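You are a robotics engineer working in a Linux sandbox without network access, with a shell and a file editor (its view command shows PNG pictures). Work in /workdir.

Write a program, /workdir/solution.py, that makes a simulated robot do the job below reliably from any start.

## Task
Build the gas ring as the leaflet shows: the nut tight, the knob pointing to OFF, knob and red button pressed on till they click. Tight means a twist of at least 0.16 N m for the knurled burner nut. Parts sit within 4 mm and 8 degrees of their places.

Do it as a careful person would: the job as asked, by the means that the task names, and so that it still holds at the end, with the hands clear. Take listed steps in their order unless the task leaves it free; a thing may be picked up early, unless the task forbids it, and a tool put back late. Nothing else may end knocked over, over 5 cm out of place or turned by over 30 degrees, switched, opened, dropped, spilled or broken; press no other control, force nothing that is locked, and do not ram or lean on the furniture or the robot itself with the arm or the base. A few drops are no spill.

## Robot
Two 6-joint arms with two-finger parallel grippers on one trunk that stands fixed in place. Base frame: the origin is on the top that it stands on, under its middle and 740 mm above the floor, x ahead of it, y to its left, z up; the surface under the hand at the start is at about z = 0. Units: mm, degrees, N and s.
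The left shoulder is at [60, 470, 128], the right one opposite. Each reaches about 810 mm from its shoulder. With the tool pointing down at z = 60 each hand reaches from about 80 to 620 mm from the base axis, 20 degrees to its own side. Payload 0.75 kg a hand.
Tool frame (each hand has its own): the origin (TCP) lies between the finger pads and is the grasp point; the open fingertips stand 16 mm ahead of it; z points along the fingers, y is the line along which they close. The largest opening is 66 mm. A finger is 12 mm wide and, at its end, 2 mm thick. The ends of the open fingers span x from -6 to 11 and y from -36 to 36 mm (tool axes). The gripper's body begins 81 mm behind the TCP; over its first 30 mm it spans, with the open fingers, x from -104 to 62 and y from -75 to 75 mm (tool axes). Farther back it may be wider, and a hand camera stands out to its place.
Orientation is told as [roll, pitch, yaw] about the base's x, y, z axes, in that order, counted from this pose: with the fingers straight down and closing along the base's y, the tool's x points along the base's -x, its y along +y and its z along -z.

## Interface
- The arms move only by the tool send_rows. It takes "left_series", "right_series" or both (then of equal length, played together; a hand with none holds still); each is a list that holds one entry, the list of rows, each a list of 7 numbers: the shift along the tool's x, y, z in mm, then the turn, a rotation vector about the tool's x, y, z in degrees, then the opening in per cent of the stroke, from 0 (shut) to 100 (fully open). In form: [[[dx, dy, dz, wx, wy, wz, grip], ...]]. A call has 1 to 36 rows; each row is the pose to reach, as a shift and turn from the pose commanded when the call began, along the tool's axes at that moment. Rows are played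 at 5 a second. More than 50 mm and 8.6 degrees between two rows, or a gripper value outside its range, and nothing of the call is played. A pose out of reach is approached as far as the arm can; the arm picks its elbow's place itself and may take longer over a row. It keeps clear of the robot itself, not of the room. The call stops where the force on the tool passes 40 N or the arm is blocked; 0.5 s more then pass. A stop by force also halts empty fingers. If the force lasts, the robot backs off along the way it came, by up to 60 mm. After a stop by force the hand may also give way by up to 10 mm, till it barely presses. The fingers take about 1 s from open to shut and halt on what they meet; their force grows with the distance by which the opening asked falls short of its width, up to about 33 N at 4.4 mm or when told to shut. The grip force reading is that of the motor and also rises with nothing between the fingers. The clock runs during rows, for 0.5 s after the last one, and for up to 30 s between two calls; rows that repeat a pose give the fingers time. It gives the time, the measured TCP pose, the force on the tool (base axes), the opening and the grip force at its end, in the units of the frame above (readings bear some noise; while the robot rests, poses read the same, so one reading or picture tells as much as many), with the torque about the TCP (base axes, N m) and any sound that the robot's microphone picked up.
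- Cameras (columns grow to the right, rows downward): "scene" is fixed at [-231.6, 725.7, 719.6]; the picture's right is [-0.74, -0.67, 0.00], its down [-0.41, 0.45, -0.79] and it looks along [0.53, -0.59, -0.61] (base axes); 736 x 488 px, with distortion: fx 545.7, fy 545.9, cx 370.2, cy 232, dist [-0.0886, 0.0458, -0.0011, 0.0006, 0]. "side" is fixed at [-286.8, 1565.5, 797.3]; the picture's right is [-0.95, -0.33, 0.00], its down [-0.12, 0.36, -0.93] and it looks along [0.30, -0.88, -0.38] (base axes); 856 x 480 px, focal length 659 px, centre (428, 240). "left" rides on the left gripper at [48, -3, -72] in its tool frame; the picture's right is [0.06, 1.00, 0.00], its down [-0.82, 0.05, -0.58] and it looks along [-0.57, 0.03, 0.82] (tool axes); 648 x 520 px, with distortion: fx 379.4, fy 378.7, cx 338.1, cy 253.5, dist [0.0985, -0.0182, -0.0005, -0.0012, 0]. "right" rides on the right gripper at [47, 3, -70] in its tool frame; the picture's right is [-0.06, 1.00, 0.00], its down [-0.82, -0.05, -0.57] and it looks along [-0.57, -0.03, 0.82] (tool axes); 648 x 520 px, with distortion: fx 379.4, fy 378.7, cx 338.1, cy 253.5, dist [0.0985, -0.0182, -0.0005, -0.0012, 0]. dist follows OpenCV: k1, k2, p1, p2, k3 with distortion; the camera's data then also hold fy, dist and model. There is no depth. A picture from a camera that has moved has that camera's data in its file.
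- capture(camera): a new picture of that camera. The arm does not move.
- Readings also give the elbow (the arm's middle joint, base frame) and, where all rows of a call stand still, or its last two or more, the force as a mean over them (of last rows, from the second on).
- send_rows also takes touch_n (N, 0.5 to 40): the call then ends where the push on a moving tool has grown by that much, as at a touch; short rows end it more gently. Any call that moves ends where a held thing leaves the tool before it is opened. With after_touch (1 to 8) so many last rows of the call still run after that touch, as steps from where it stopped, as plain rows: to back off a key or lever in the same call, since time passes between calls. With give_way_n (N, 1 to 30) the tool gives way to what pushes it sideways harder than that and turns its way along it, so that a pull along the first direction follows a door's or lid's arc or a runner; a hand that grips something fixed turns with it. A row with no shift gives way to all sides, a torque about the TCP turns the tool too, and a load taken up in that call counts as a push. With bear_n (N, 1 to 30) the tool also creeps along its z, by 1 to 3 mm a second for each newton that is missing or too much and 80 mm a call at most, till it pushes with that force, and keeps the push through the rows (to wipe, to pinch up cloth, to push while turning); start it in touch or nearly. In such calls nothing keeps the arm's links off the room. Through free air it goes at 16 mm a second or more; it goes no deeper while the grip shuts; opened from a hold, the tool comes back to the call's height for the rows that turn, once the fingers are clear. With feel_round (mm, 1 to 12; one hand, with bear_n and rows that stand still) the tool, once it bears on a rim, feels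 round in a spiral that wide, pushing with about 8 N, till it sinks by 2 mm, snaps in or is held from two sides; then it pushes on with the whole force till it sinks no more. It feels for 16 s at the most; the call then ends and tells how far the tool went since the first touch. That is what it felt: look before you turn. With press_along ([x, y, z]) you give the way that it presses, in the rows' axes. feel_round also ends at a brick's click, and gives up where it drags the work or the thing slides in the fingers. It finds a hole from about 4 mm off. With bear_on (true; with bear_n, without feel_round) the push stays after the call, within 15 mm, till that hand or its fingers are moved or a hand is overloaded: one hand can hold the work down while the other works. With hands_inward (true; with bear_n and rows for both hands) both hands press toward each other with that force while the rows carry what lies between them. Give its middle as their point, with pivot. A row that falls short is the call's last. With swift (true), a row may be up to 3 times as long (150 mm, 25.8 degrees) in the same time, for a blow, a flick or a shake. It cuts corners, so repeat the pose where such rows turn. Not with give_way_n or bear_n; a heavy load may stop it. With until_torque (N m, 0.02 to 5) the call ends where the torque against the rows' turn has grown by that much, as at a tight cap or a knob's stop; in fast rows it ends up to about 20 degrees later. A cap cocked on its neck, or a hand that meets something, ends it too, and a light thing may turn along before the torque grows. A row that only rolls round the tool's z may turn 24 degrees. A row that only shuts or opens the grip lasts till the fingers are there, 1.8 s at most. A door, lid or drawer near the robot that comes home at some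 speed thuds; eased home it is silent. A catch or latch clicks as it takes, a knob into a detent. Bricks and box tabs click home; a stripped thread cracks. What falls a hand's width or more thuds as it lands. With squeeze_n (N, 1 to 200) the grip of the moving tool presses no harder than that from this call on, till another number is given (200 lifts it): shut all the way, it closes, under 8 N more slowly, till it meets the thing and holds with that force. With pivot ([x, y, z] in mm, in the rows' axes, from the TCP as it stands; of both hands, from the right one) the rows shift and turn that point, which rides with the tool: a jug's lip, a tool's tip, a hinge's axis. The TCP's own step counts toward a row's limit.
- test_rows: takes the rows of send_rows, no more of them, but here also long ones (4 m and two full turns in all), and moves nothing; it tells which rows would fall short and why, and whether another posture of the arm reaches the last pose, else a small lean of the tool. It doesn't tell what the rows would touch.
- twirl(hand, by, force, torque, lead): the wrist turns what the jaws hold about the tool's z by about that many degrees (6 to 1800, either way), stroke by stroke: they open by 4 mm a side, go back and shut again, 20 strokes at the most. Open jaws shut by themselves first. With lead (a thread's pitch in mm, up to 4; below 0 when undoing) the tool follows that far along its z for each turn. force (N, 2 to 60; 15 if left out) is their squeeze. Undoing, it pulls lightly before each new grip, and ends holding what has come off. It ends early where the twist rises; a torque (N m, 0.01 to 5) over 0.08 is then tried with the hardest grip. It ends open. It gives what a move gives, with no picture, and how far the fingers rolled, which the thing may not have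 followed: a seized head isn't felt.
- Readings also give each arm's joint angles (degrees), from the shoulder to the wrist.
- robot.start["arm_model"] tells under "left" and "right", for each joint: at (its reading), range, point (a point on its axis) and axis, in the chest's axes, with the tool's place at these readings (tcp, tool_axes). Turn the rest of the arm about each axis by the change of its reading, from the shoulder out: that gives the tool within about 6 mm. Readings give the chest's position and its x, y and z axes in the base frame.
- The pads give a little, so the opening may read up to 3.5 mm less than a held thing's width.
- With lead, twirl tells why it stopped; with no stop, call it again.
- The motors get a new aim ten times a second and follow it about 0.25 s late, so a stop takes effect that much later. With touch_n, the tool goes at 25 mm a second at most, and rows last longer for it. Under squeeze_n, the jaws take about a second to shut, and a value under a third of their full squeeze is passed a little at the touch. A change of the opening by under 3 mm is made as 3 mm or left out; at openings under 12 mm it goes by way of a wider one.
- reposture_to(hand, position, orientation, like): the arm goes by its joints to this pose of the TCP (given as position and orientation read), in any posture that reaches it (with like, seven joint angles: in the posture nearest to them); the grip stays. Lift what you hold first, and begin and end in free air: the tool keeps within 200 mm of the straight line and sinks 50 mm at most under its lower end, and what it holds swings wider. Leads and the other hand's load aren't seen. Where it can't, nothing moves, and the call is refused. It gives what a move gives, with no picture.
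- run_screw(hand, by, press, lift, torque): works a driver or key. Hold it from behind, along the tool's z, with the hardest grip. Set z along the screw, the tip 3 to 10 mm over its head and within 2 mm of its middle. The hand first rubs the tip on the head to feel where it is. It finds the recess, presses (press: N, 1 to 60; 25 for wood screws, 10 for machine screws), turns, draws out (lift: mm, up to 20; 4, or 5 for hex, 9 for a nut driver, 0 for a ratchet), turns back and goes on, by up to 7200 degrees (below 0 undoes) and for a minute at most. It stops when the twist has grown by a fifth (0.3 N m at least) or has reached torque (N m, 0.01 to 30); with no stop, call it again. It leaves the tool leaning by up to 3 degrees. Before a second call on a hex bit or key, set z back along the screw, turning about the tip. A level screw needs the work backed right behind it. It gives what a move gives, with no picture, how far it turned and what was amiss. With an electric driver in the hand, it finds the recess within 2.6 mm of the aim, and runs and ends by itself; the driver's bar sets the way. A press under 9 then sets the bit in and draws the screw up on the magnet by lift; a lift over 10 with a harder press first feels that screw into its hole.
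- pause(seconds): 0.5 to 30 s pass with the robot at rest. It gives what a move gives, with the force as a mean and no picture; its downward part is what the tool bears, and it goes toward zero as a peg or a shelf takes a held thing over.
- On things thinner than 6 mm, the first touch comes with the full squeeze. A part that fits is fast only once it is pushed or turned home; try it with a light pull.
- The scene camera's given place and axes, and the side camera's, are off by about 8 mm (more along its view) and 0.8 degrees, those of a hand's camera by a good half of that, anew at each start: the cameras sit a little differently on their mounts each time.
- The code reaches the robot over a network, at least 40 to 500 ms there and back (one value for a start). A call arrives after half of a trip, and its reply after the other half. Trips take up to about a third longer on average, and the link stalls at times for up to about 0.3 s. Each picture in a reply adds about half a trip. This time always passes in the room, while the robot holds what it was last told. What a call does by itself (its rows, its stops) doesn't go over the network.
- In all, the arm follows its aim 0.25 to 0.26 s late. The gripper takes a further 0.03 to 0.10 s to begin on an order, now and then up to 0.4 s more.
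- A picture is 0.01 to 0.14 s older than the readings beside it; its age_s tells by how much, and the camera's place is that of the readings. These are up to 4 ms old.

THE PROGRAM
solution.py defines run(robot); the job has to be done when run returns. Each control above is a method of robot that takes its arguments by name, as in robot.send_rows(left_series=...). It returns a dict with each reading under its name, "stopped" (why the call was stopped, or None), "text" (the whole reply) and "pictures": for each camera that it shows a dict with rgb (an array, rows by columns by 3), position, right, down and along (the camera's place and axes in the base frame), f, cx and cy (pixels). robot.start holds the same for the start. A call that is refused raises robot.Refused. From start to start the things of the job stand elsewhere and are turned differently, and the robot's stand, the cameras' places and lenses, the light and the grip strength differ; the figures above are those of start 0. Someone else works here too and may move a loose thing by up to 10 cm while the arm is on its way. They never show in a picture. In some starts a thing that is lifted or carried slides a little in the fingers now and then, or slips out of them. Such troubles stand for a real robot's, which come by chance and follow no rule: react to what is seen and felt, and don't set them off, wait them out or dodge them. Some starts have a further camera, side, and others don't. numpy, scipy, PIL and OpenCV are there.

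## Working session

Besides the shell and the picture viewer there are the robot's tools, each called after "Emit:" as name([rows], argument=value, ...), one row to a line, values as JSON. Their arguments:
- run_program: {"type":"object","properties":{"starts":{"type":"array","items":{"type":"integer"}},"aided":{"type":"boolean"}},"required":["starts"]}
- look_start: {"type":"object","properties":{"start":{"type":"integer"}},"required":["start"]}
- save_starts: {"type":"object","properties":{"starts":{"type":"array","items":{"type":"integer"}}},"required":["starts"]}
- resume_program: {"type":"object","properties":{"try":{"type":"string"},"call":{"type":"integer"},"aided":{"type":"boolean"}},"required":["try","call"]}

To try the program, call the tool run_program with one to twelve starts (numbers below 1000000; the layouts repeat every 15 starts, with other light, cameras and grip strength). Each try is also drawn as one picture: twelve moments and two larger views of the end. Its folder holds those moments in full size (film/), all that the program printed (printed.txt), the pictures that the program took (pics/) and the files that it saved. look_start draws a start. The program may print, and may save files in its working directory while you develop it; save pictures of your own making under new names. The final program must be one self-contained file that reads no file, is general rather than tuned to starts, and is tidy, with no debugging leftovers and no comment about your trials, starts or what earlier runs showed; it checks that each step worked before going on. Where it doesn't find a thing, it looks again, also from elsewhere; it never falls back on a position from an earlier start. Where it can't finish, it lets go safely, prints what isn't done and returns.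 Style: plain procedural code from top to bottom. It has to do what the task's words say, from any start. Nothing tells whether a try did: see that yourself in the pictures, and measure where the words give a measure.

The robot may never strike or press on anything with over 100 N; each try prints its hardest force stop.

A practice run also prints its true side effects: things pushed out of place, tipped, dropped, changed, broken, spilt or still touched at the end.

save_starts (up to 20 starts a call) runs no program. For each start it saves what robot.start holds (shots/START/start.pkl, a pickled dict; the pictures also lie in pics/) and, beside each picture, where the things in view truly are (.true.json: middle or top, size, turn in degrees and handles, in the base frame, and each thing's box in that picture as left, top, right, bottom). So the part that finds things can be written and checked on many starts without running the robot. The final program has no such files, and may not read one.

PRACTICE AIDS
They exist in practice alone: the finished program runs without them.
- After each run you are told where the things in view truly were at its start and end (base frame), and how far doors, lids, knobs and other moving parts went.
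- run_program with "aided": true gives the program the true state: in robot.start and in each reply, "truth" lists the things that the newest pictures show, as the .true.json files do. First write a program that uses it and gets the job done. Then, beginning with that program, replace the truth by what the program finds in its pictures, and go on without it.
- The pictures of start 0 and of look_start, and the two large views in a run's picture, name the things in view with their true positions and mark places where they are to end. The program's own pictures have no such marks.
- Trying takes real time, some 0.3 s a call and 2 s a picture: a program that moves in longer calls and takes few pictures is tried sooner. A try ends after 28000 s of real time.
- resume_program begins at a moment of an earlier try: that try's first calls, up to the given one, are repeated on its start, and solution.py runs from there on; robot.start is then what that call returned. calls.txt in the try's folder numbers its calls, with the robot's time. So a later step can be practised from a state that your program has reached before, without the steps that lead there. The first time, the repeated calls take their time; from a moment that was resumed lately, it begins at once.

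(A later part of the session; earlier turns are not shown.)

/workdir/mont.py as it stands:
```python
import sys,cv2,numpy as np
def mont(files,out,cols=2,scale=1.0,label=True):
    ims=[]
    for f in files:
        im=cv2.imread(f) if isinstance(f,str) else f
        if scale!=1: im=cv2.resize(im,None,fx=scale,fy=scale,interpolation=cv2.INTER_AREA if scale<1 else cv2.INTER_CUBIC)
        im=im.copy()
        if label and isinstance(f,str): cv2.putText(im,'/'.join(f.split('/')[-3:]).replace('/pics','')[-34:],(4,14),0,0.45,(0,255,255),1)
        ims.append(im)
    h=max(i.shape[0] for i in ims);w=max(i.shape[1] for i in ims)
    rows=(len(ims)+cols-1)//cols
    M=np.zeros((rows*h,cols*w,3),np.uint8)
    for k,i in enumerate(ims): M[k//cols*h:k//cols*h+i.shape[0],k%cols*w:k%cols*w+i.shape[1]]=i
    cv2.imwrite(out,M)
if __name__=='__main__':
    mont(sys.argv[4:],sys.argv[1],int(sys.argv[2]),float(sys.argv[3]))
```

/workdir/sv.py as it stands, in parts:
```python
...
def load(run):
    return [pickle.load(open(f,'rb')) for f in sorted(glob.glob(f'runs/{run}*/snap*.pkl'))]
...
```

View /workdir/v/a.png

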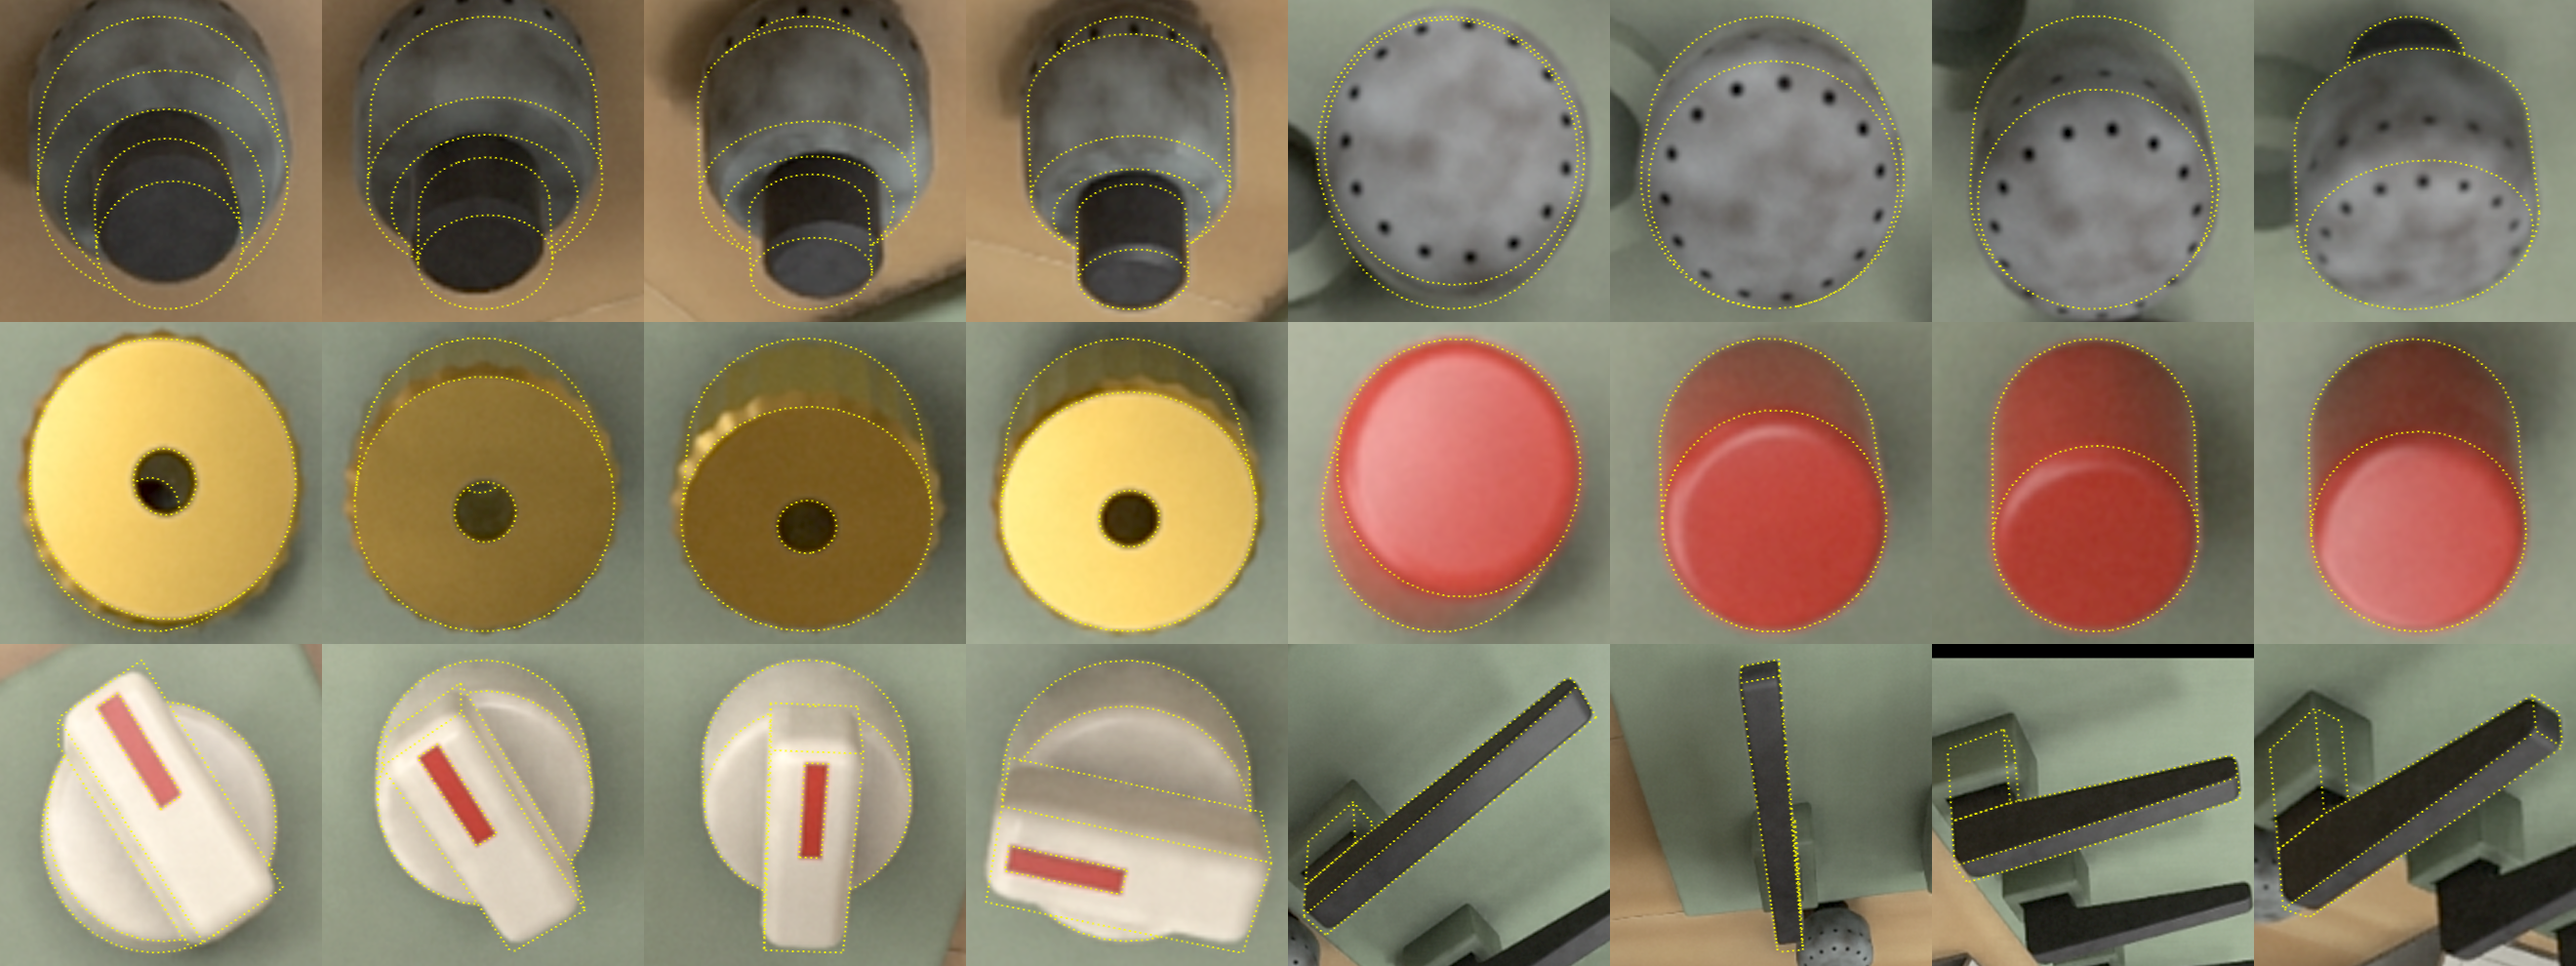

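Emit:
save_starts(starts=[16,17,18,19,20,23,24,25,27,28,29,32,33,34,38,40,42,44,47,49])

```text
shots/16: start.pkl, pics/000_scene.true.json, pics/000_right.true.json, pics/000_left.true.json, pics/000_side.true.json
shots/17: start.pkl, pics/000_scene.true.json, pics/000_right.true.json, pics/000_left.true.json, pics/000_side.true.json
shots/18: start.pkl, pics/000_scene.true.json, pics/000_right.true.json, pics/000_left.true.json, pics/000_side.true.json
shots/19: start.pkl, pics/000_scene.true.json, pics/000_right.true.json, pics/000_left.true.json, pics/000_side.true.json
shots/20: start.pkl, pics/000_scene.true.json, pics/000_right.true.json, pics/000_left.true.json, pics/000_side.true.json
shots/23: start.pkl, pics/000_scene.true.json, pics/000_right.true.json, pics/000_left.true.json, pics/000_side.true.json
shots/24: start.pkl, pics/000_scene.true.json, pics/000_right.true.json, pics/000_left.true.json, pics/000_side.true.json
shots/25: start.pkl, pics/000_scene.true.json, pics/000_right.true.json, pics/000_left.true.json, pics/000_side.true.json
shots/27: start.pkl, pics/000_scene.true.json, pics/000_right.true.json, pics/000_left.true.json, pics/000_side.true.json
shots/28: start.pkl, pics/000_scene.true.json, pics/000_right.true.json, pics/000_left.true.json, pics/000_side.true.json
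shots/29: start.pkl, pics/000_scene.true.json, pics/000_right.true.json, pics/000_left.true.json, pics/000_side.true.json
shots/32: start.pkl, pics/000_scene.true.json, pics/000_right.true.json, pics/000_left.true.json, pics/000_side.true.json
shots/33: start.pkl, pics/000_scene.true.json, pics/000_right.true.json, pics/000_left.true.json, pics/000_side.true.json
shots/34: start.pkl, pics/000_scene.true.json, pics/000_right.true.json, pics/000_left.true.json, pics/000_side.true.json
shots/38: start.pkl, pics/000_scene.true.json, pics/000_right.true.json, pics/000_left.true.json, pics/000_side.true.json
shots/40: start.pkl, pics/000_scene.true.json, pics/000_right.true.json, pics/000_left.true.json, pics/000_side.true.json
shots/42: start.pkl, pics/000_scene.true.json, pics/000_right.true.json, pics/000_left.true.json, pics/000_side.true.json
shots/44: start.pkl, pics/000_scene.true.json, pics/000_right.true.json, pics/000_left.true.json, pics/000_side.true.json
shots/47: start.pkl, pics/000_scene.true.json, pics/000_right.true.json, pics/000_left.true.json, pics/000_side.true.json
shots/49: start.pkl, pics/000_scene.true.json, pics/000_right.true.json, pics/000_left.true.json, pics/000_side.true.json
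```

```bash
cd /workdir
python3 -c "
from mont import mont
import os
ids=sorted(int(d) for d in os.listdir('shots'))
mont([f'shots/{i}/pics/000_left.png' for i in ids],'v/a.png',7,0.36)
import pickle
for i in ids:
    s=pickle.load(open(f'shots/{i}/start.pkl','rb'));p=s['pictures']['left'];print(i,p['f'],p['rgb'].shape[:2],p.get('dist',[0])[0],s['arm_model']['left']['point'][1],s['chest position'],'side' in s['pictures'],end=' | ') if i%5==0 else 0
"
```

```text
0 379.4 (520, 648) 0.0985 [60.0, 470.0, 0.0] [-0.1, -0.0, 127.9] True | 5 379.4 (520, 648) 0.0985 [60.0, 470.0, 0.0] [-0.1, 0.1, 128.1] True | 10 379.4 (520, 648) 0.0985 [60.0, 470.0, 0.0] [0.0, 0.2, 127.9] True | 20 379.4 (520, 648) 0.0985 [60.0, 470.0, 0.0] [-0.1, -0.0, 127.9] True | 25 379.4 (520, 648) 0.0985 [60.0, 470.0, 0.0] [0.1, 0.2, 128.0] True | 40 379.4 (520, 648) 0.0985 [60.0, 470.0, 0.0] [-0.1, 0.1, 127.9] True | 
```

View /workdir/v/a.png

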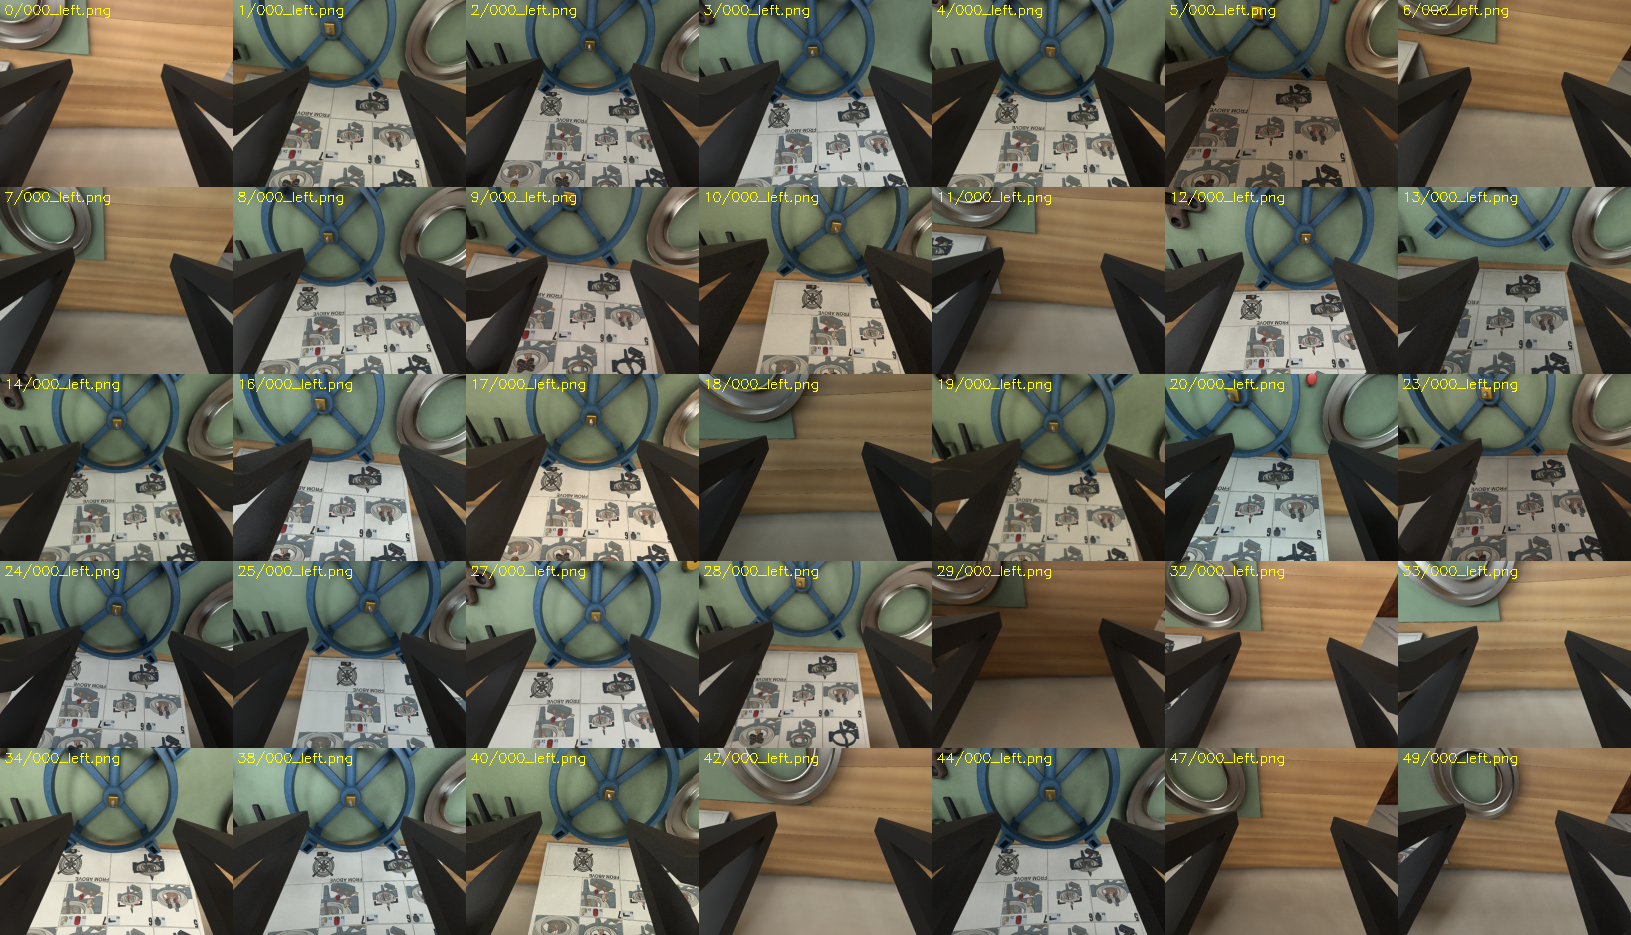

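```bash
cd /workdir; ls -la; wc -l *.py; cat eng.py
```

```text
total 132
drwxr-xr-x  8 agent agent 4096 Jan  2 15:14 .
drwxr-xr-x 22 root  root  4096 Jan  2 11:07 ..
drwxr-xr-x  2 agent agent 4096 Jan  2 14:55 __pycache__
-rw-r--r--  1 agent agent 4811 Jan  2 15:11 ba.py
-rw-r--r--  1 agent agent 2527 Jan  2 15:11 cal.py
-rw-r--r--  1 agent agent 4126 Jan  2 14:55 dev.py
-rw-r--r--  1 agent agent 5676 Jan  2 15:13 eng.py
-rw-r--r--  1 agent agent 1241 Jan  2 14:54 kin.py
-rw-r--r--  1 agent agent 1384 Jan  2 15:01 mdl.py
-rw-r--r--  1 agent agent  822 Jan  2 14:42 mont.py
drwxr-xr-x  2 agent agent 4096 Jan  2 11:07 pics
drwxr-xr-x  7 agent agent 4096 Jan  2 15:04 runs
drwxr-xr-x 37 agent agent 4096 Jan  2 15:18 shots
-rw-r--r--  1 agent agent 1590 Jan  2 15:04 solution.py
drwxr-xr-x  3 agent agent 4096 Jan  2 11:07 start0
-rw-r--r--  1 agent agent  508 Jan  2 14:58 sv.py
-rw-r--r--  1 agent agent  703 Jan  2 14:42 t1.py
-rw-r--r--  1 agent agent 1817 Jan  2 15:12 t10.py
-rw-r--r--  1 agent agent 2016 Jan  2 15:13 t11.py
-rw-r--r--  1 agent agent 3507 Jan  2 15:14 t12.py
-rw-r--r--  1 agent agent  901 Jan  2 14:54 t2.py
-rw-r--r--  1 agent agent  324 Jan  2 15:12 t3.py
-rw-r--r--  1 agent agent 3794 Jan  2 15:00 t4.py
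-rw-r--r--  1 agent agent 1029 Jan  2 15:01 t5.py
-rw-r--r--  1 agent agent 1105 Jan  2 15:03 t6.py
-rw-r--r--  1 agent agent  607 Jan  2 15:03 t7.py
-rw-r--r--  1 agent agent 1380 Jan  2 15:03 t8.py
-rw-r--r--  1 agent agent 2002 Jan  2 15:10 t9.py
drwxr-xr-x  2 agent agent 4096 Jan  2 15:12 v
   80 ba.py
   42 cal.py
   74 dev.py
   94 eng.py
   31 kin.py
   17 mdl.py
   16 mont.py
   26 solution.py
   11 sv.py
   14 t1.py
   23 t10.py
   33 t11.py
   43 t12.py
   20 t2.py
   10 t3.py
   31 t4.py
   21 t5.py
   22 t6.py
   11 t7.py
   26 t8.py
   32 t9.py
  677 total
import numpy as np, cv2
from scipy.spatial.transform import Rotation as Rot
def rv(v): return Rot.from_rotvec(v,degrees=True).as_matrix()
def pose(R=None,p=(0,0,0)):
    T=np.eye(4); T[:3,:3]=np.eye(3) if R is None else R; T[:3,3]=p; return T
def inv(T): return pose(T[:3,:3].T,-T[:3,:3].T@T[:3,3])
def apply(T,P): return np.asarray(P,float)@T[:3,:3].T+T[:3,3]
def campose(pic):
    U,_,V=np.linalg.svd(np.c_[pic['right'],pic['down'],pic['along']]); return pose(U@V,pic['position'])
def project(pic,P):
    z=np.maximum(P[...,2],1e-3); x=P[...,0]/z; y=P[...,1]/z
    k1,k2,p1,p2=pic.get('dist',[0]*5)[:4]; r=np.minimum(x*x+y*y,2.5); g=1+k1*r+k2*r*r
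    return np.stack([pic['f']*(x*g+2*p1*x*y+p2*(r+2*x*x))+pic['cx'],pic.get('fy',pic['f'])*(y*g+p1*(r+2*y*y)+2*p2*x*y)+pic['cy']],-1)
def rays(pic,uv):
    K=np.array([[pic['f'],0,pic['cx']],[0,pic.get('fy',pic['f']),pic['cy']],[0,0,1]])
    xy=cv2.undistortPoints(np.array(uv,float).reshape(-1,1,2),K,np.array(pic.get('dist',[0]*5),float)).reshape(-1,2)
    return np.c_[xy,np.ones(len(xy))]
# ---- meshes: a solid is a stack of closed loops with the same number of points (counter-clockwise; outer wall upward, inner wall downward)
def circle(r,n=32,c=(0,0)):
    a=np.arange(n)*2*np.pi/n; return np.c_[c[0]+r*np.cos(a),c[1]+r*np.sin(a)]
def rect(x0,x1,y0,y1): return np.array([[x0,y0],[x1,y0],[x1,y1],[x0,y1]],float)
def loft(loops,T=None,marks=None):
    V=np.concatenate([np.c_[l,np.full(len(l),z)] for l,z in loops]); n=len(loops[0][0])
    i=np.arange(n); j=(i+1)%n
    F=np.concatenate([np.c_[k*n+i,k*n+j,k*n+n+j,k*n+n+i] for k in range(len(loops)-1)])
    return (V if T is None else apply(T,V)),F
def lathe(profile,n=32,T=None): return loft([(circle(max(r,1e-3),n),z) for r,z in profile],T)
def prism(poly,z0,z1,T=None):
    c=poly.mean(0)+(poly-poly.mean(0))*1e-4
    return loft([(c,z0),(poly,z0),(poly,z1),(c,z1)],T)
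def model(solids,crease=35):
    V=[];F=[];G=[];o=0
    for g,(v,f) in enumerate(solids): V.append(v);F.append(f+o);G+= [g]*len(f);o+=len(v)
    V=np.concatenate(V);F=np.concatenate(F)
    N=np.cross(V[F[:,2]]-V[F[:,0]],V[F[:,3]]-V[F[:,1]]); N/=np.linalg.norm(N,axis=1,keepdims=True)+1e-12
    d={}
    for k,f in enumerate(F):
        for a,b in zip(f,np.roll(f,-1)): d.setdefault((min(a,b),max(a,b)),[]).append(k)
    E=np.array([(a,b,fs[0],fs[-1]) for (a,b),fs in d.items() if np.linalg.norm(V[a]-V[b])>0.05])
    dot=(N[E[:,2]]*N[E[:,3]]).sum(1)
    keep=(dot<0.99999)|(E[:,2]==E[:,3]); E=E[keep];dot=dot[keep]
    return dict(V=V,F=F,N=N,E=E,sharp=(dot<np.cos(np.radians(crease)))|(E[:,2]==E[:,3]),G=np.array(G))
def hidden(m,M,P,margin=0.6):
    "which camera-frame points lie behind model m placed by M (model to camera)"
    V=apply(M,m['V']);N=m['N']@M[:3,:3].T;Q=V[m['F']];d=(Q[:,0]*N).sum(1)
    k=(d<0)&(Q[:,:,2].min(1)>5);Q=Q[k];N=N[k];d=d[k]
    u=P/np.linalg.norm(P,axis=1,keepdims=True); out=np.ones((len(P),len(Q)),bool)
    for a in range(4): out&=u@np.cross(Q[:,a],Q[:,(a+1)%4]).T*np.linalg.det(M[:3,:3])<=1e-9
    i,j=np.nonzero(out); t=d[j]/np.minimum((u[i]*N[j]).sum(1),-1e-9)
    h=np.zeros(len(P),bool); h[i[t<np.linalg.norm(P[i],axis=1)-margin]]=True
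    return h
def outline(m,M,pic,step=5,others=()):
    "visible edge samples: edge index, fraction"
    V=apply(M,m['V']);N=m['N']@M[:3,:3].T;front=(V[m['F'][:,0]]*N).sum(1)<0
    E=m['E'];f1,f2=front[E[:,2]],front[E[:,3]]
    k=np.nonzero(((f1!=f2)|(m['sharp']&f1))&(V[E[:,0],2]>15)&(V[E[:,1],2]>15))[0]
    L=np.minimum(np.linalg.norm(project(pic,V[E[k,0]])-project(pic,V[E[k,1]]),axis=1),900)
    c=np.r_[0,np.cumsum(L)];s=np.arange(step/2,c[-1],step);j=np.searchsorted(c,s)-1
    e=k[j];t=(s-c[j])/L[j]
    P=V[E[e,0]]*(1-t[:,None])+V[E[e,1]]*t[:,None];uv=project(pic,P);H,W=pic['rgb'].shape[:2]
    ok=(uv>3).all(1)&(uv[:,0]<W-4)&(uv[:,1]<H-4)&(np.hypot(P[:,0],P[:,1])<1.3*P[:,2])
    e,t,P=e[ok],t[ok],P[ok]
    ok=~hidden(m,M,P)
    for m2,M2 in others: ok&=~hidden(m2,M2,P)
    return e[ok],t[ok],(f1!=f2)[e[ok]]
def points(m,e,t):
    A=m['V'][m['E'][e,0]];B=m['V'][m['E'][e,1]];D=B-A
    return A+D*t[:,None],D/np.linalg.norm(D,axis=1,keepdims=True)
def normals(pic,M,P,D):
    u=project(pic,apply(M,P));g=project(pic,apply(M,P+0.1*D))-u;g/=np.linalg.norm(g,axis=1,keepdims=True)+1e-9
    return u,np.c_[-g[:,1],g[:,0]]
def profiles(img,u,n,L):
    s=np.arange(-L-1,L+1.01,0.5);acc=0
    for o in(-1.5,0,1.5):
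        X=(u[:,None]+n[:,None]*s[None,:,None]+o*np.c_[n[:,1],-n[:,0]][:,None]).astype(np.float32)
        acc=acc+cv2.remap(img,X[...,0],X[...,1],cv2.INTER_LINEAR,borderMode=cv2.BORDER_REPLICATE)
    acc=acc.reshape(len(u),len(s),-1)/3
    return s[2:-2],np.linalg.norm(acc[:,4:]+acc[:,3:-1]-acc[:,1:-3]-acc[:,:-4],axis=2)/2
def snap(img,u,n,L,floor=4):
    s,g=profiles(img,u,n,L)
    pk=np.zeros_like(g,bool);pk[:,1:-1]=(g[:,1:-1]>=g[:,:-2])&(g[:,1:-1]>g[:,2:])&(g[:,1:-1]>floor)
    sc=np.where(pk,np.sqrt(g)*np.exp(-0.5*(s/(0.7*L))**2),0);j=np.clip(sc.argmax(1),1,len(s)-2);i=np.arange(len(u))
    a,b,c=g[i,j-1],g[i,j],g[i,j+1]
    return s[j]+0.25*(a-c)/np.minimum(a-2*b+c,-1e-6)*(sc.max(1)>0),np.where(sc.max(1)>0,b,0)
def draw(im,m,M,pic,s=1,org=(0,0),col=(0,255,255),step=2,others=()):
    e,t,sil=outline(m,M,pic,step,others)
    if len(e)==0: return im
    u=project(pic,apply(M,points(m,e,t)[0]))
    for x,y in (u-org+0.5)*s-0.5: cv2.circle(im,(int(x*16),int(y*16)),6,col,-1,cv2.LINE_AA,4)
    return im
def crop(pic,x0,y0,w,h,s,gain=1):
    A=np.array([[s,0,(0.5-x0)*s-0.5],[0,s,(0.5-y0)*s-0.5]],float)
    im=cv2.warpAffine(np.ascontiguousarray(pic['rgb'][...,::-1]),A,(int(w*s),int(h*s)),flags=cv2.INTER_CUBIC)
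    return im if gain==1 else (255*(im/255.)**(1/gain)).astype(np.uint8)
```

```bash
cd /workdir; cat kin.py dev.py sv.py mdl.py cal.py
```

```text
import numpy as np
from scipy.spatial.transform import Rotation as Rot
R0=np.diag([-1.,1,-1])
def rv(v): return Rot.from_rotvec(v,degrees=True).as_matrix()
def Rx(a): return rv([a,0,0])
def Ry(a): return rv([0,a,0])
def Rz(a): return rv([0,0,a])
SH={'left':np.array([60,470,128.]),'right':np.array([60,-470,128.])}
LU=np.hypot(60,300); AU=np.degrees(np.arctan2(60,300)); LF=300.; LT=199.7
SG={'left':-1,'right':1}
def frames(h,q):
    s=SG[h]
    A=Rz(s*q[0]); B=A@Ry(q[1]); e=SH[h]+B@np.array([60,0,300.])
    C=B@Ry(q[2]); w=e+C@np.array([0,0,LF]); Dm=C@Rz(s*q[3]); E=Dm@Ry(q[4]); F=E@Rz(s*q[5])
    return A,B,C,Dm,E,F,e,w
def fk(h,q):
    A,B,C,Dm,E,F,e,w=frames(h,q)
    return w+F[:,2]*LT,F
def ik(h,p,R):
    s=SG[h]
    w=np.array(p)-R[:,2]*LT-SH[h]
    az=np.degrees(np.arctan2(w[1],w[0])); r=np.hypot(w[0],w[1]); d=np.hypot(r,w[2])
    c=(d*d-LU*LU-LF*LF)/(2*LU*LF)
    if abs(c)>1: return None
    el=np.degrees(np.arccos(c))
    up=np.degrees(np.arctan2(r,w[2])-np.arctan2(LF*np.sin(np.radians(el)),LU+LF*c))
    q2=up-AU; q3=el+AU
    M=(Rz(az)@Ry(q2+q3)).T@R
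    a,b,g=Rot.from_matrix(M).as_euler('ZYZ',degrees=True)
    return np.array([s*az,q2,q3,s*a,b,s*g])
def q6(r,h): return np.array(r[h+'_joint angles'])[[0,1,3,4,5,6]]
import numpy as np, pickle, os, sys, time
from scipy.spatial.transform import Rotation as Rot
R0=np.diag([-1.,1,-1])
def rpy(o): return Rot.from_euler('xyz',o,degrees=True).as_matrix()@R0
def rv(v): return Rot.from_rotvec(v,degrees=True).as_matrix()
def ori(az,tilt=0,roll=0):
    "tool leaning outward by tilt toward azimuth az (camera behind), then rolled about its z"
    return rv([0,0,az])@rv([0,-tilt,0])@R0@rv([0,0,roll])
SH={'left':np.array([60,470,128.]),'right':np.array([60,-470,128.])}
def azim(h,p): return np.degrees(np.arctan2(p[1]-SH[h][1],p[0]-60))
class D:
    def __init__(s,robot):
        s.robot=robot; s.last=robot.start; s.log=[]; s.n=0
        s.cmd={h:(np.array(robot.start[h+'_position']),rpy(robot.start[h+'_orientation'])) for h in('left','right')}
        s.g={'left':100,'right':100}
    def meas(s,h): return np.array(s.last[h+'_position']),rpy(s.last[h+'_orientation'])
    def rows(s,h,rows,**kw):
        rows=[[float(x) for x in r] for r in rows]
        r=s.robot.send_rows(**{h+'_series':[rows]},**kw)
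        p0,Ra=s.cmd[h]; s.cmd[h]=(p0+Ra@np.array(rows[-1][:3]),Ra@rv(rows[-1][3:6])); s.g[h]=rows[-1][6]
        s.last=r; s.log.append(dict(h=h,cmd=s.cmd[h],r={k:v for k,v in r.items() if k!='pictures'}))
        known=('clock','left_','right_','chest','left joints','right joints')
        ex=[l for l in r['text'].split('\n') if not l.startswith(known)]
        if ex: print('   !!',ex)
        return r
    def move(s,h,p,R,g=None,hold=1,step=30,**kw):
        g=s.g[h] if g is None else g
        p0,Ra=s.cmd[h]
        d=Ra.T@(np.array(p)-p0); w=Rot.from_matrix(Ra.T@R).as_rotvec(degrees=True)
        n=int(max(np.ceil(np.linalg.norm(d)/step),np.ceil(np.linalg.norm(w)/7),1))
        return s.rows(h,[[*(d*k/n),*(w*k/n),g] for k in list(range(1,n+1))+[n]*hold],**kw)
    def snap(s,h,tag=''):
        r=s.robot.capture(camera=h); pic=r['pictures'][h]
        pickle.dump(dict(pic=pic,h=h,tag=tag,read={k:v for k,v in s.last.items() if k!='pictures'},truth=r.get('truth')),open(f'snap{s.n:03d}.pkl','wb')); s.n+=1
        return pic
    def save(s): pickle.dump(dict(log=s.log,start={k:v for k,v in s.robot.start.items() if k!='pictures'}),open('log.pkl','wb'))
def camlook(h,target,dist,az,elev,spin=0):
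    "tool pose whose camera looks at target from dist, looking toward azimuth az, elev degrees from straight down"
    R=ori(az,elev-35)
    if spin:
        ax=R@np.array([-0.57,0,0.82]); R=rv(ax/np.linalg.norm(ax)*spin)@R
    # aim a point a bit above the finger tips in the picture
    dirn=R@np.array([-np.sin(np.radians(18)),0,np.cos(np.radians(18))])
    c=np.array(target)-dirn*dist
    return c-R@np.array([48,0,-72.]),R
import kin
def reachable(h,p,R,m=6):
    q=kin.ik(h,p,R)
    return q is not None and q[2]>kin.AU+14 and -100<q[1]<66 and q[2]<172 and abs(q[3])<150 and 8<q[4]<122 and abs(q[5])<170
def jmove(d,h,p,R,g=None):
    "joint-space move"
    q0=kin.ik(h,*d.cmd[h]); q1=kin.ik(h,p,R); g=d.g[h] if g is None else g
    n=2
    while True:
        P=[kin.fk(h,q0+(q1-q0)*k/n) for k in range(n+1)]
        if all(np.linalg.norm(a[0]-b[0])<40 and Rot.from_matrix(a[1].T@b[1]).magnitude()<np.radians(8) for a,b in zip(P,P[1:])): break
        n+=1
    zmin=min(P[0][0][2],P[-1][0][2])
    P=[(np.r_[a[:2],max(a[2],zmin)],b) for a,b in P[1:]]; P.append(P[-1])
    while P:
        p0,Ra=d.cmd[h]
        r=d.rows(h,[[*(Ra.T@(a-p0)),*Rot.from_matrix(Ra.T@b).as_rotvec(degrees=True),g] for a,b in P[:18]]); P=P[18:]
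    return r
def view(d,h,target,dist,daz,elev,spin=0,tag='',zmin=115,g=100):
    p,R=camlook(h,target,dist,azim(h,target)+daz,elev,spin)
    low=min((p+R@np.array([0,y,16.]))[2] for y in(-36,36))
    low=min(low,min((p+R@np.array([x,y,-81.]))[2] for y in(-75,75) for x in (-104,75))-15)
    if not reachable(h,p,R) or low<zmin: print('skip',tag,p.round(),low); return False
    pc,Rc=d.cmd[h]
    if min(p[2],pc[2])<135 and np.linalg.norm(p-pc)>60:
        if pc[2]<150: d.move(h,[pc[0],pc[1],150],Rc,hold=0)
        up=np.r_[p[:2],max(p[2],150)]
        if reachable(h,up,R): jmove(d,h,up,R,g)
    jmove(d,h,p,R,g); d.snap(h,tag); return True
import pickle,glob,cv2,sys,numpy as np
from mont import mont
def load(run):
    return [pickle.load(open(f,'rb')) for f in sorted(glob.glob(f'runs/{run}*/snap*.pkl'))]
def bgr(s,i=None):
    im=s['pic']['rgb'][...,::-1].copy()
    if i is not None: cv2.putText(im,f"{i} {s['tag']}",(4,510),0,0.7,(0,255,255),2)
    return im
if __name__=='__main__':
    S=load(sys.argv[1]); idx=eval(sys.argv[2]) ; print(len(S))
    mont([bgr(S[i],i) for i in idx if i<len(S)],'v/a.png',int(sys.argv[3]),float(sys.argv[4]))
from eng import *
from types import SimpleNamespace as NS
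Z=lambda a,p=(0,0,0): pose(rv([0,0,a]),p)
def box(x0,x1,y0,y1,z0,z1,T=None): return prism(rect(x0,x1,y0,y1),z0,z1,T)
STAND=dict(r0=111.6,r1=143.,w=9.9,h0=116.7,h1=138.9,hw=5.,pz=55.3,pw=9.,sz=68,sr=3,bx0=-166,bx1=-116,by0=-83,by1=35,bz=24,kx=-145,ky=0,kz=41,lx=-145,ly=-56,lz=41,kr=3,lr=3,hr=9,hz=28,Ro=112,Ri=101.5,Rz=71.5,Rb=58,
  hubr=22,hubz=34,spw=6,spz=22,spb=10,lg0=100,lgw=7,lg1=140,tz=16,tr=10,sb=50,iy=70,ir=5.5,ix=-141,iz=12,top=80)
def stand(p):
    p=NS(**p);s=[lathe([(p.Ri,p.Rb),(p.Ro,p.Rb),(p.Ro,p.Rz),(p.Ri,p.Rz),(p.Ri,p.Rb)],96)]
    for a in(45,135,225,315):
        o=rect(p.r0,p.r1,-p.w,p.w);h=rect(p.h0,p.h1,-p.hw,p.hw)
        s+=[loft([(o,p.sb),(o,p.top),(h,p.top),(h,p.sb)],Z(a)),box(p.lg0,p.lg1,-p.lgw,p.lgw,0,p.Rb,Z(a)),box(15,p.lg0+1,-p.spw,p.spw,p.spb,p.spz,Z(a))]
    s+=[lathe([(p.hubr,8),(p.hubr,p.hubz),(0,p.hubz)]),box(-p.pw,p.pw,-p.pw,p.pw,p.hubz,p.pz),lathe([(p.sr,p.pz),(p.sr,p.sz),(0,p.sz)],16),
        box(p.bx0,p.bx1,p.by0,p.by1,0,p.bz),lathe([(p.tr,15),(p.tr,120)],24,pose(rv([0,-90,0]),[0,0,p.tz])),
        lathe([(p.ir,p.by1),(p.ir,p.iy),(0,p.iy)],16,pose(rv([-90,0,0]),[p.ix,0,p.iz]))]
    for x,y,z,r in((p.kx,p.ky,p.kz,p.kr),(p.lx,p.ly,p.lz,p.lr)):
        s+=[lathe([(r,p.hz),(r,z),(0,z)],16,Z(0,[x,y,0])),lathe([(p.hr,p.bz),(p.hr,p.hz),(0,p.hz)],6,Z(0,[x,y,0]))]
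    return s
from ba import *
import kin
from dev import rpy
np.set_printoptions(precision=2,suppress=True,linewidth=200)
def grav(h,q):
    A,B,C,Dm,E,F,e,w=kin.frames(h,q);sh=kin.SH[h]
    ms=[(0.8,(sh+e)/2,1),(0.7,(e+w)/2,2),(0.9,w+F@[-10,0,90],5)]
    ax=[A[:,2],B[:,1],C[:,1],Dm[:,2]*kin.SG[h],E[:,1],F[:,2]*kin.SG[h]];pt=[sh,sh,e,w,w,w]
    return np.array([sum(np.cross(c-pt[j],[0,0,-9.81*m])@ax[j] for m,c,l in ms if l>=j)/1000 for j in range(6)])
def info(s):
    if 'q' not in s:
        h=s['h'];r=s['read'];T=pose(rpy(r[h+'_orientation']),r[h+'_position']);s['X']=inv(T)@campose(s['pic']);s['q']=kin.ik(h,T[:3,3],T[:3,:3]);s['g']=grav(h,s['q'])
    return s
def par(x,h): return x[3:21] if h=='left' else x[21:39]
def mount(x,s): y=par(x,s['h']);return info(s)['X']@pose(rv(y[6:9]),y[9:12])
def tool(x,s): y=par(x,s['h']);info(s);pp,R=kin.fk(s['h'],s['q']+y[:6]+y[12:18]*s['g']);return pose(R,pp)
def cam(x,s): return tool(x,s)@mount(x,s)
def calibrate(S,ids,TS0,m):
    rng=np.random.default_rng(0);x=np.zeros(39);got={}
    TS=lambda x:TS0@pose(rv([0,0,x[2]]),[x[0],x[1],0])
    def f(x):
        out=[]
        for i,M in got.items():
            d=inv(cam(x,S[i]))@TS(x)@inv(M);out+=list(Rot.from_matrix(d[:3,:3]).as_rotvec(degrees=True)/0.15)+list((apply(d,[0,0,170])-[0,0,170])/0.5)
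        return np.r_[out,x/np.r_[[0.5]*3,*[[2,1,1,4,2,4]+[0.4]*3+[3,3,6]+[0.3]*6]*2]]
    for rep in range(2):
      for i in ids:
        pic=prep(S[i]);M0=inv(cam(x,S[i]))@TS(x);best=refine(m,M0,pic)
        if best[1]<0.7 and rep==0: best=refine(m,coarse(m,M0,pic),pic)
        for tr in range(10):
            if best[1]>0.7: break
            c=apply(inv(best[0]),[0,0,150]);M=best[0]@pose(None,c)@pose(rv(rng.normal(size=3)*1.5),rng.normal(size=3)*2)@pose(None,-c)
            best=max(best,refine(m,M,pic,(12,10,8,6,4,3,3)),key=lambda x:x[1])
        if best[1]>0.66: got[i]=best[0]
        if rep: print(i,round(best[1],2),end=' ')
        if rep==0 or i==ids[-1]: s=least_squares(f,x+1e-3 if x.any() else x,max_nfev=6 if rep==0 else 20,loss='soft_l1',f_scale=2);x=s.x
    print('\n',x[:3],'\n',x[3:].reshape(2,18),'\nrms',(s.fun[:-39].reshape(-1,6)*([0.15]*3+[0.5]*3)).std(0))
    return x,got
if __name__=='__main__':
    p=pickle.load(open('v/Ms2.pkl','rb'))[2];m=model(stand(p))
    for run,TS0 in(('005',Z(0,[330,20,8])),('006',Z(-6,[304+27.8,41-2.9,8]))):
        S=load(run);x,got=calibrate(S,[i for i,s in enumerate(S) if s['tag'] in('stand','box','post','socket')],TS0,m);pickle.dump((x,got),open(f'v/cal{run}.pkl','wb'))
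```

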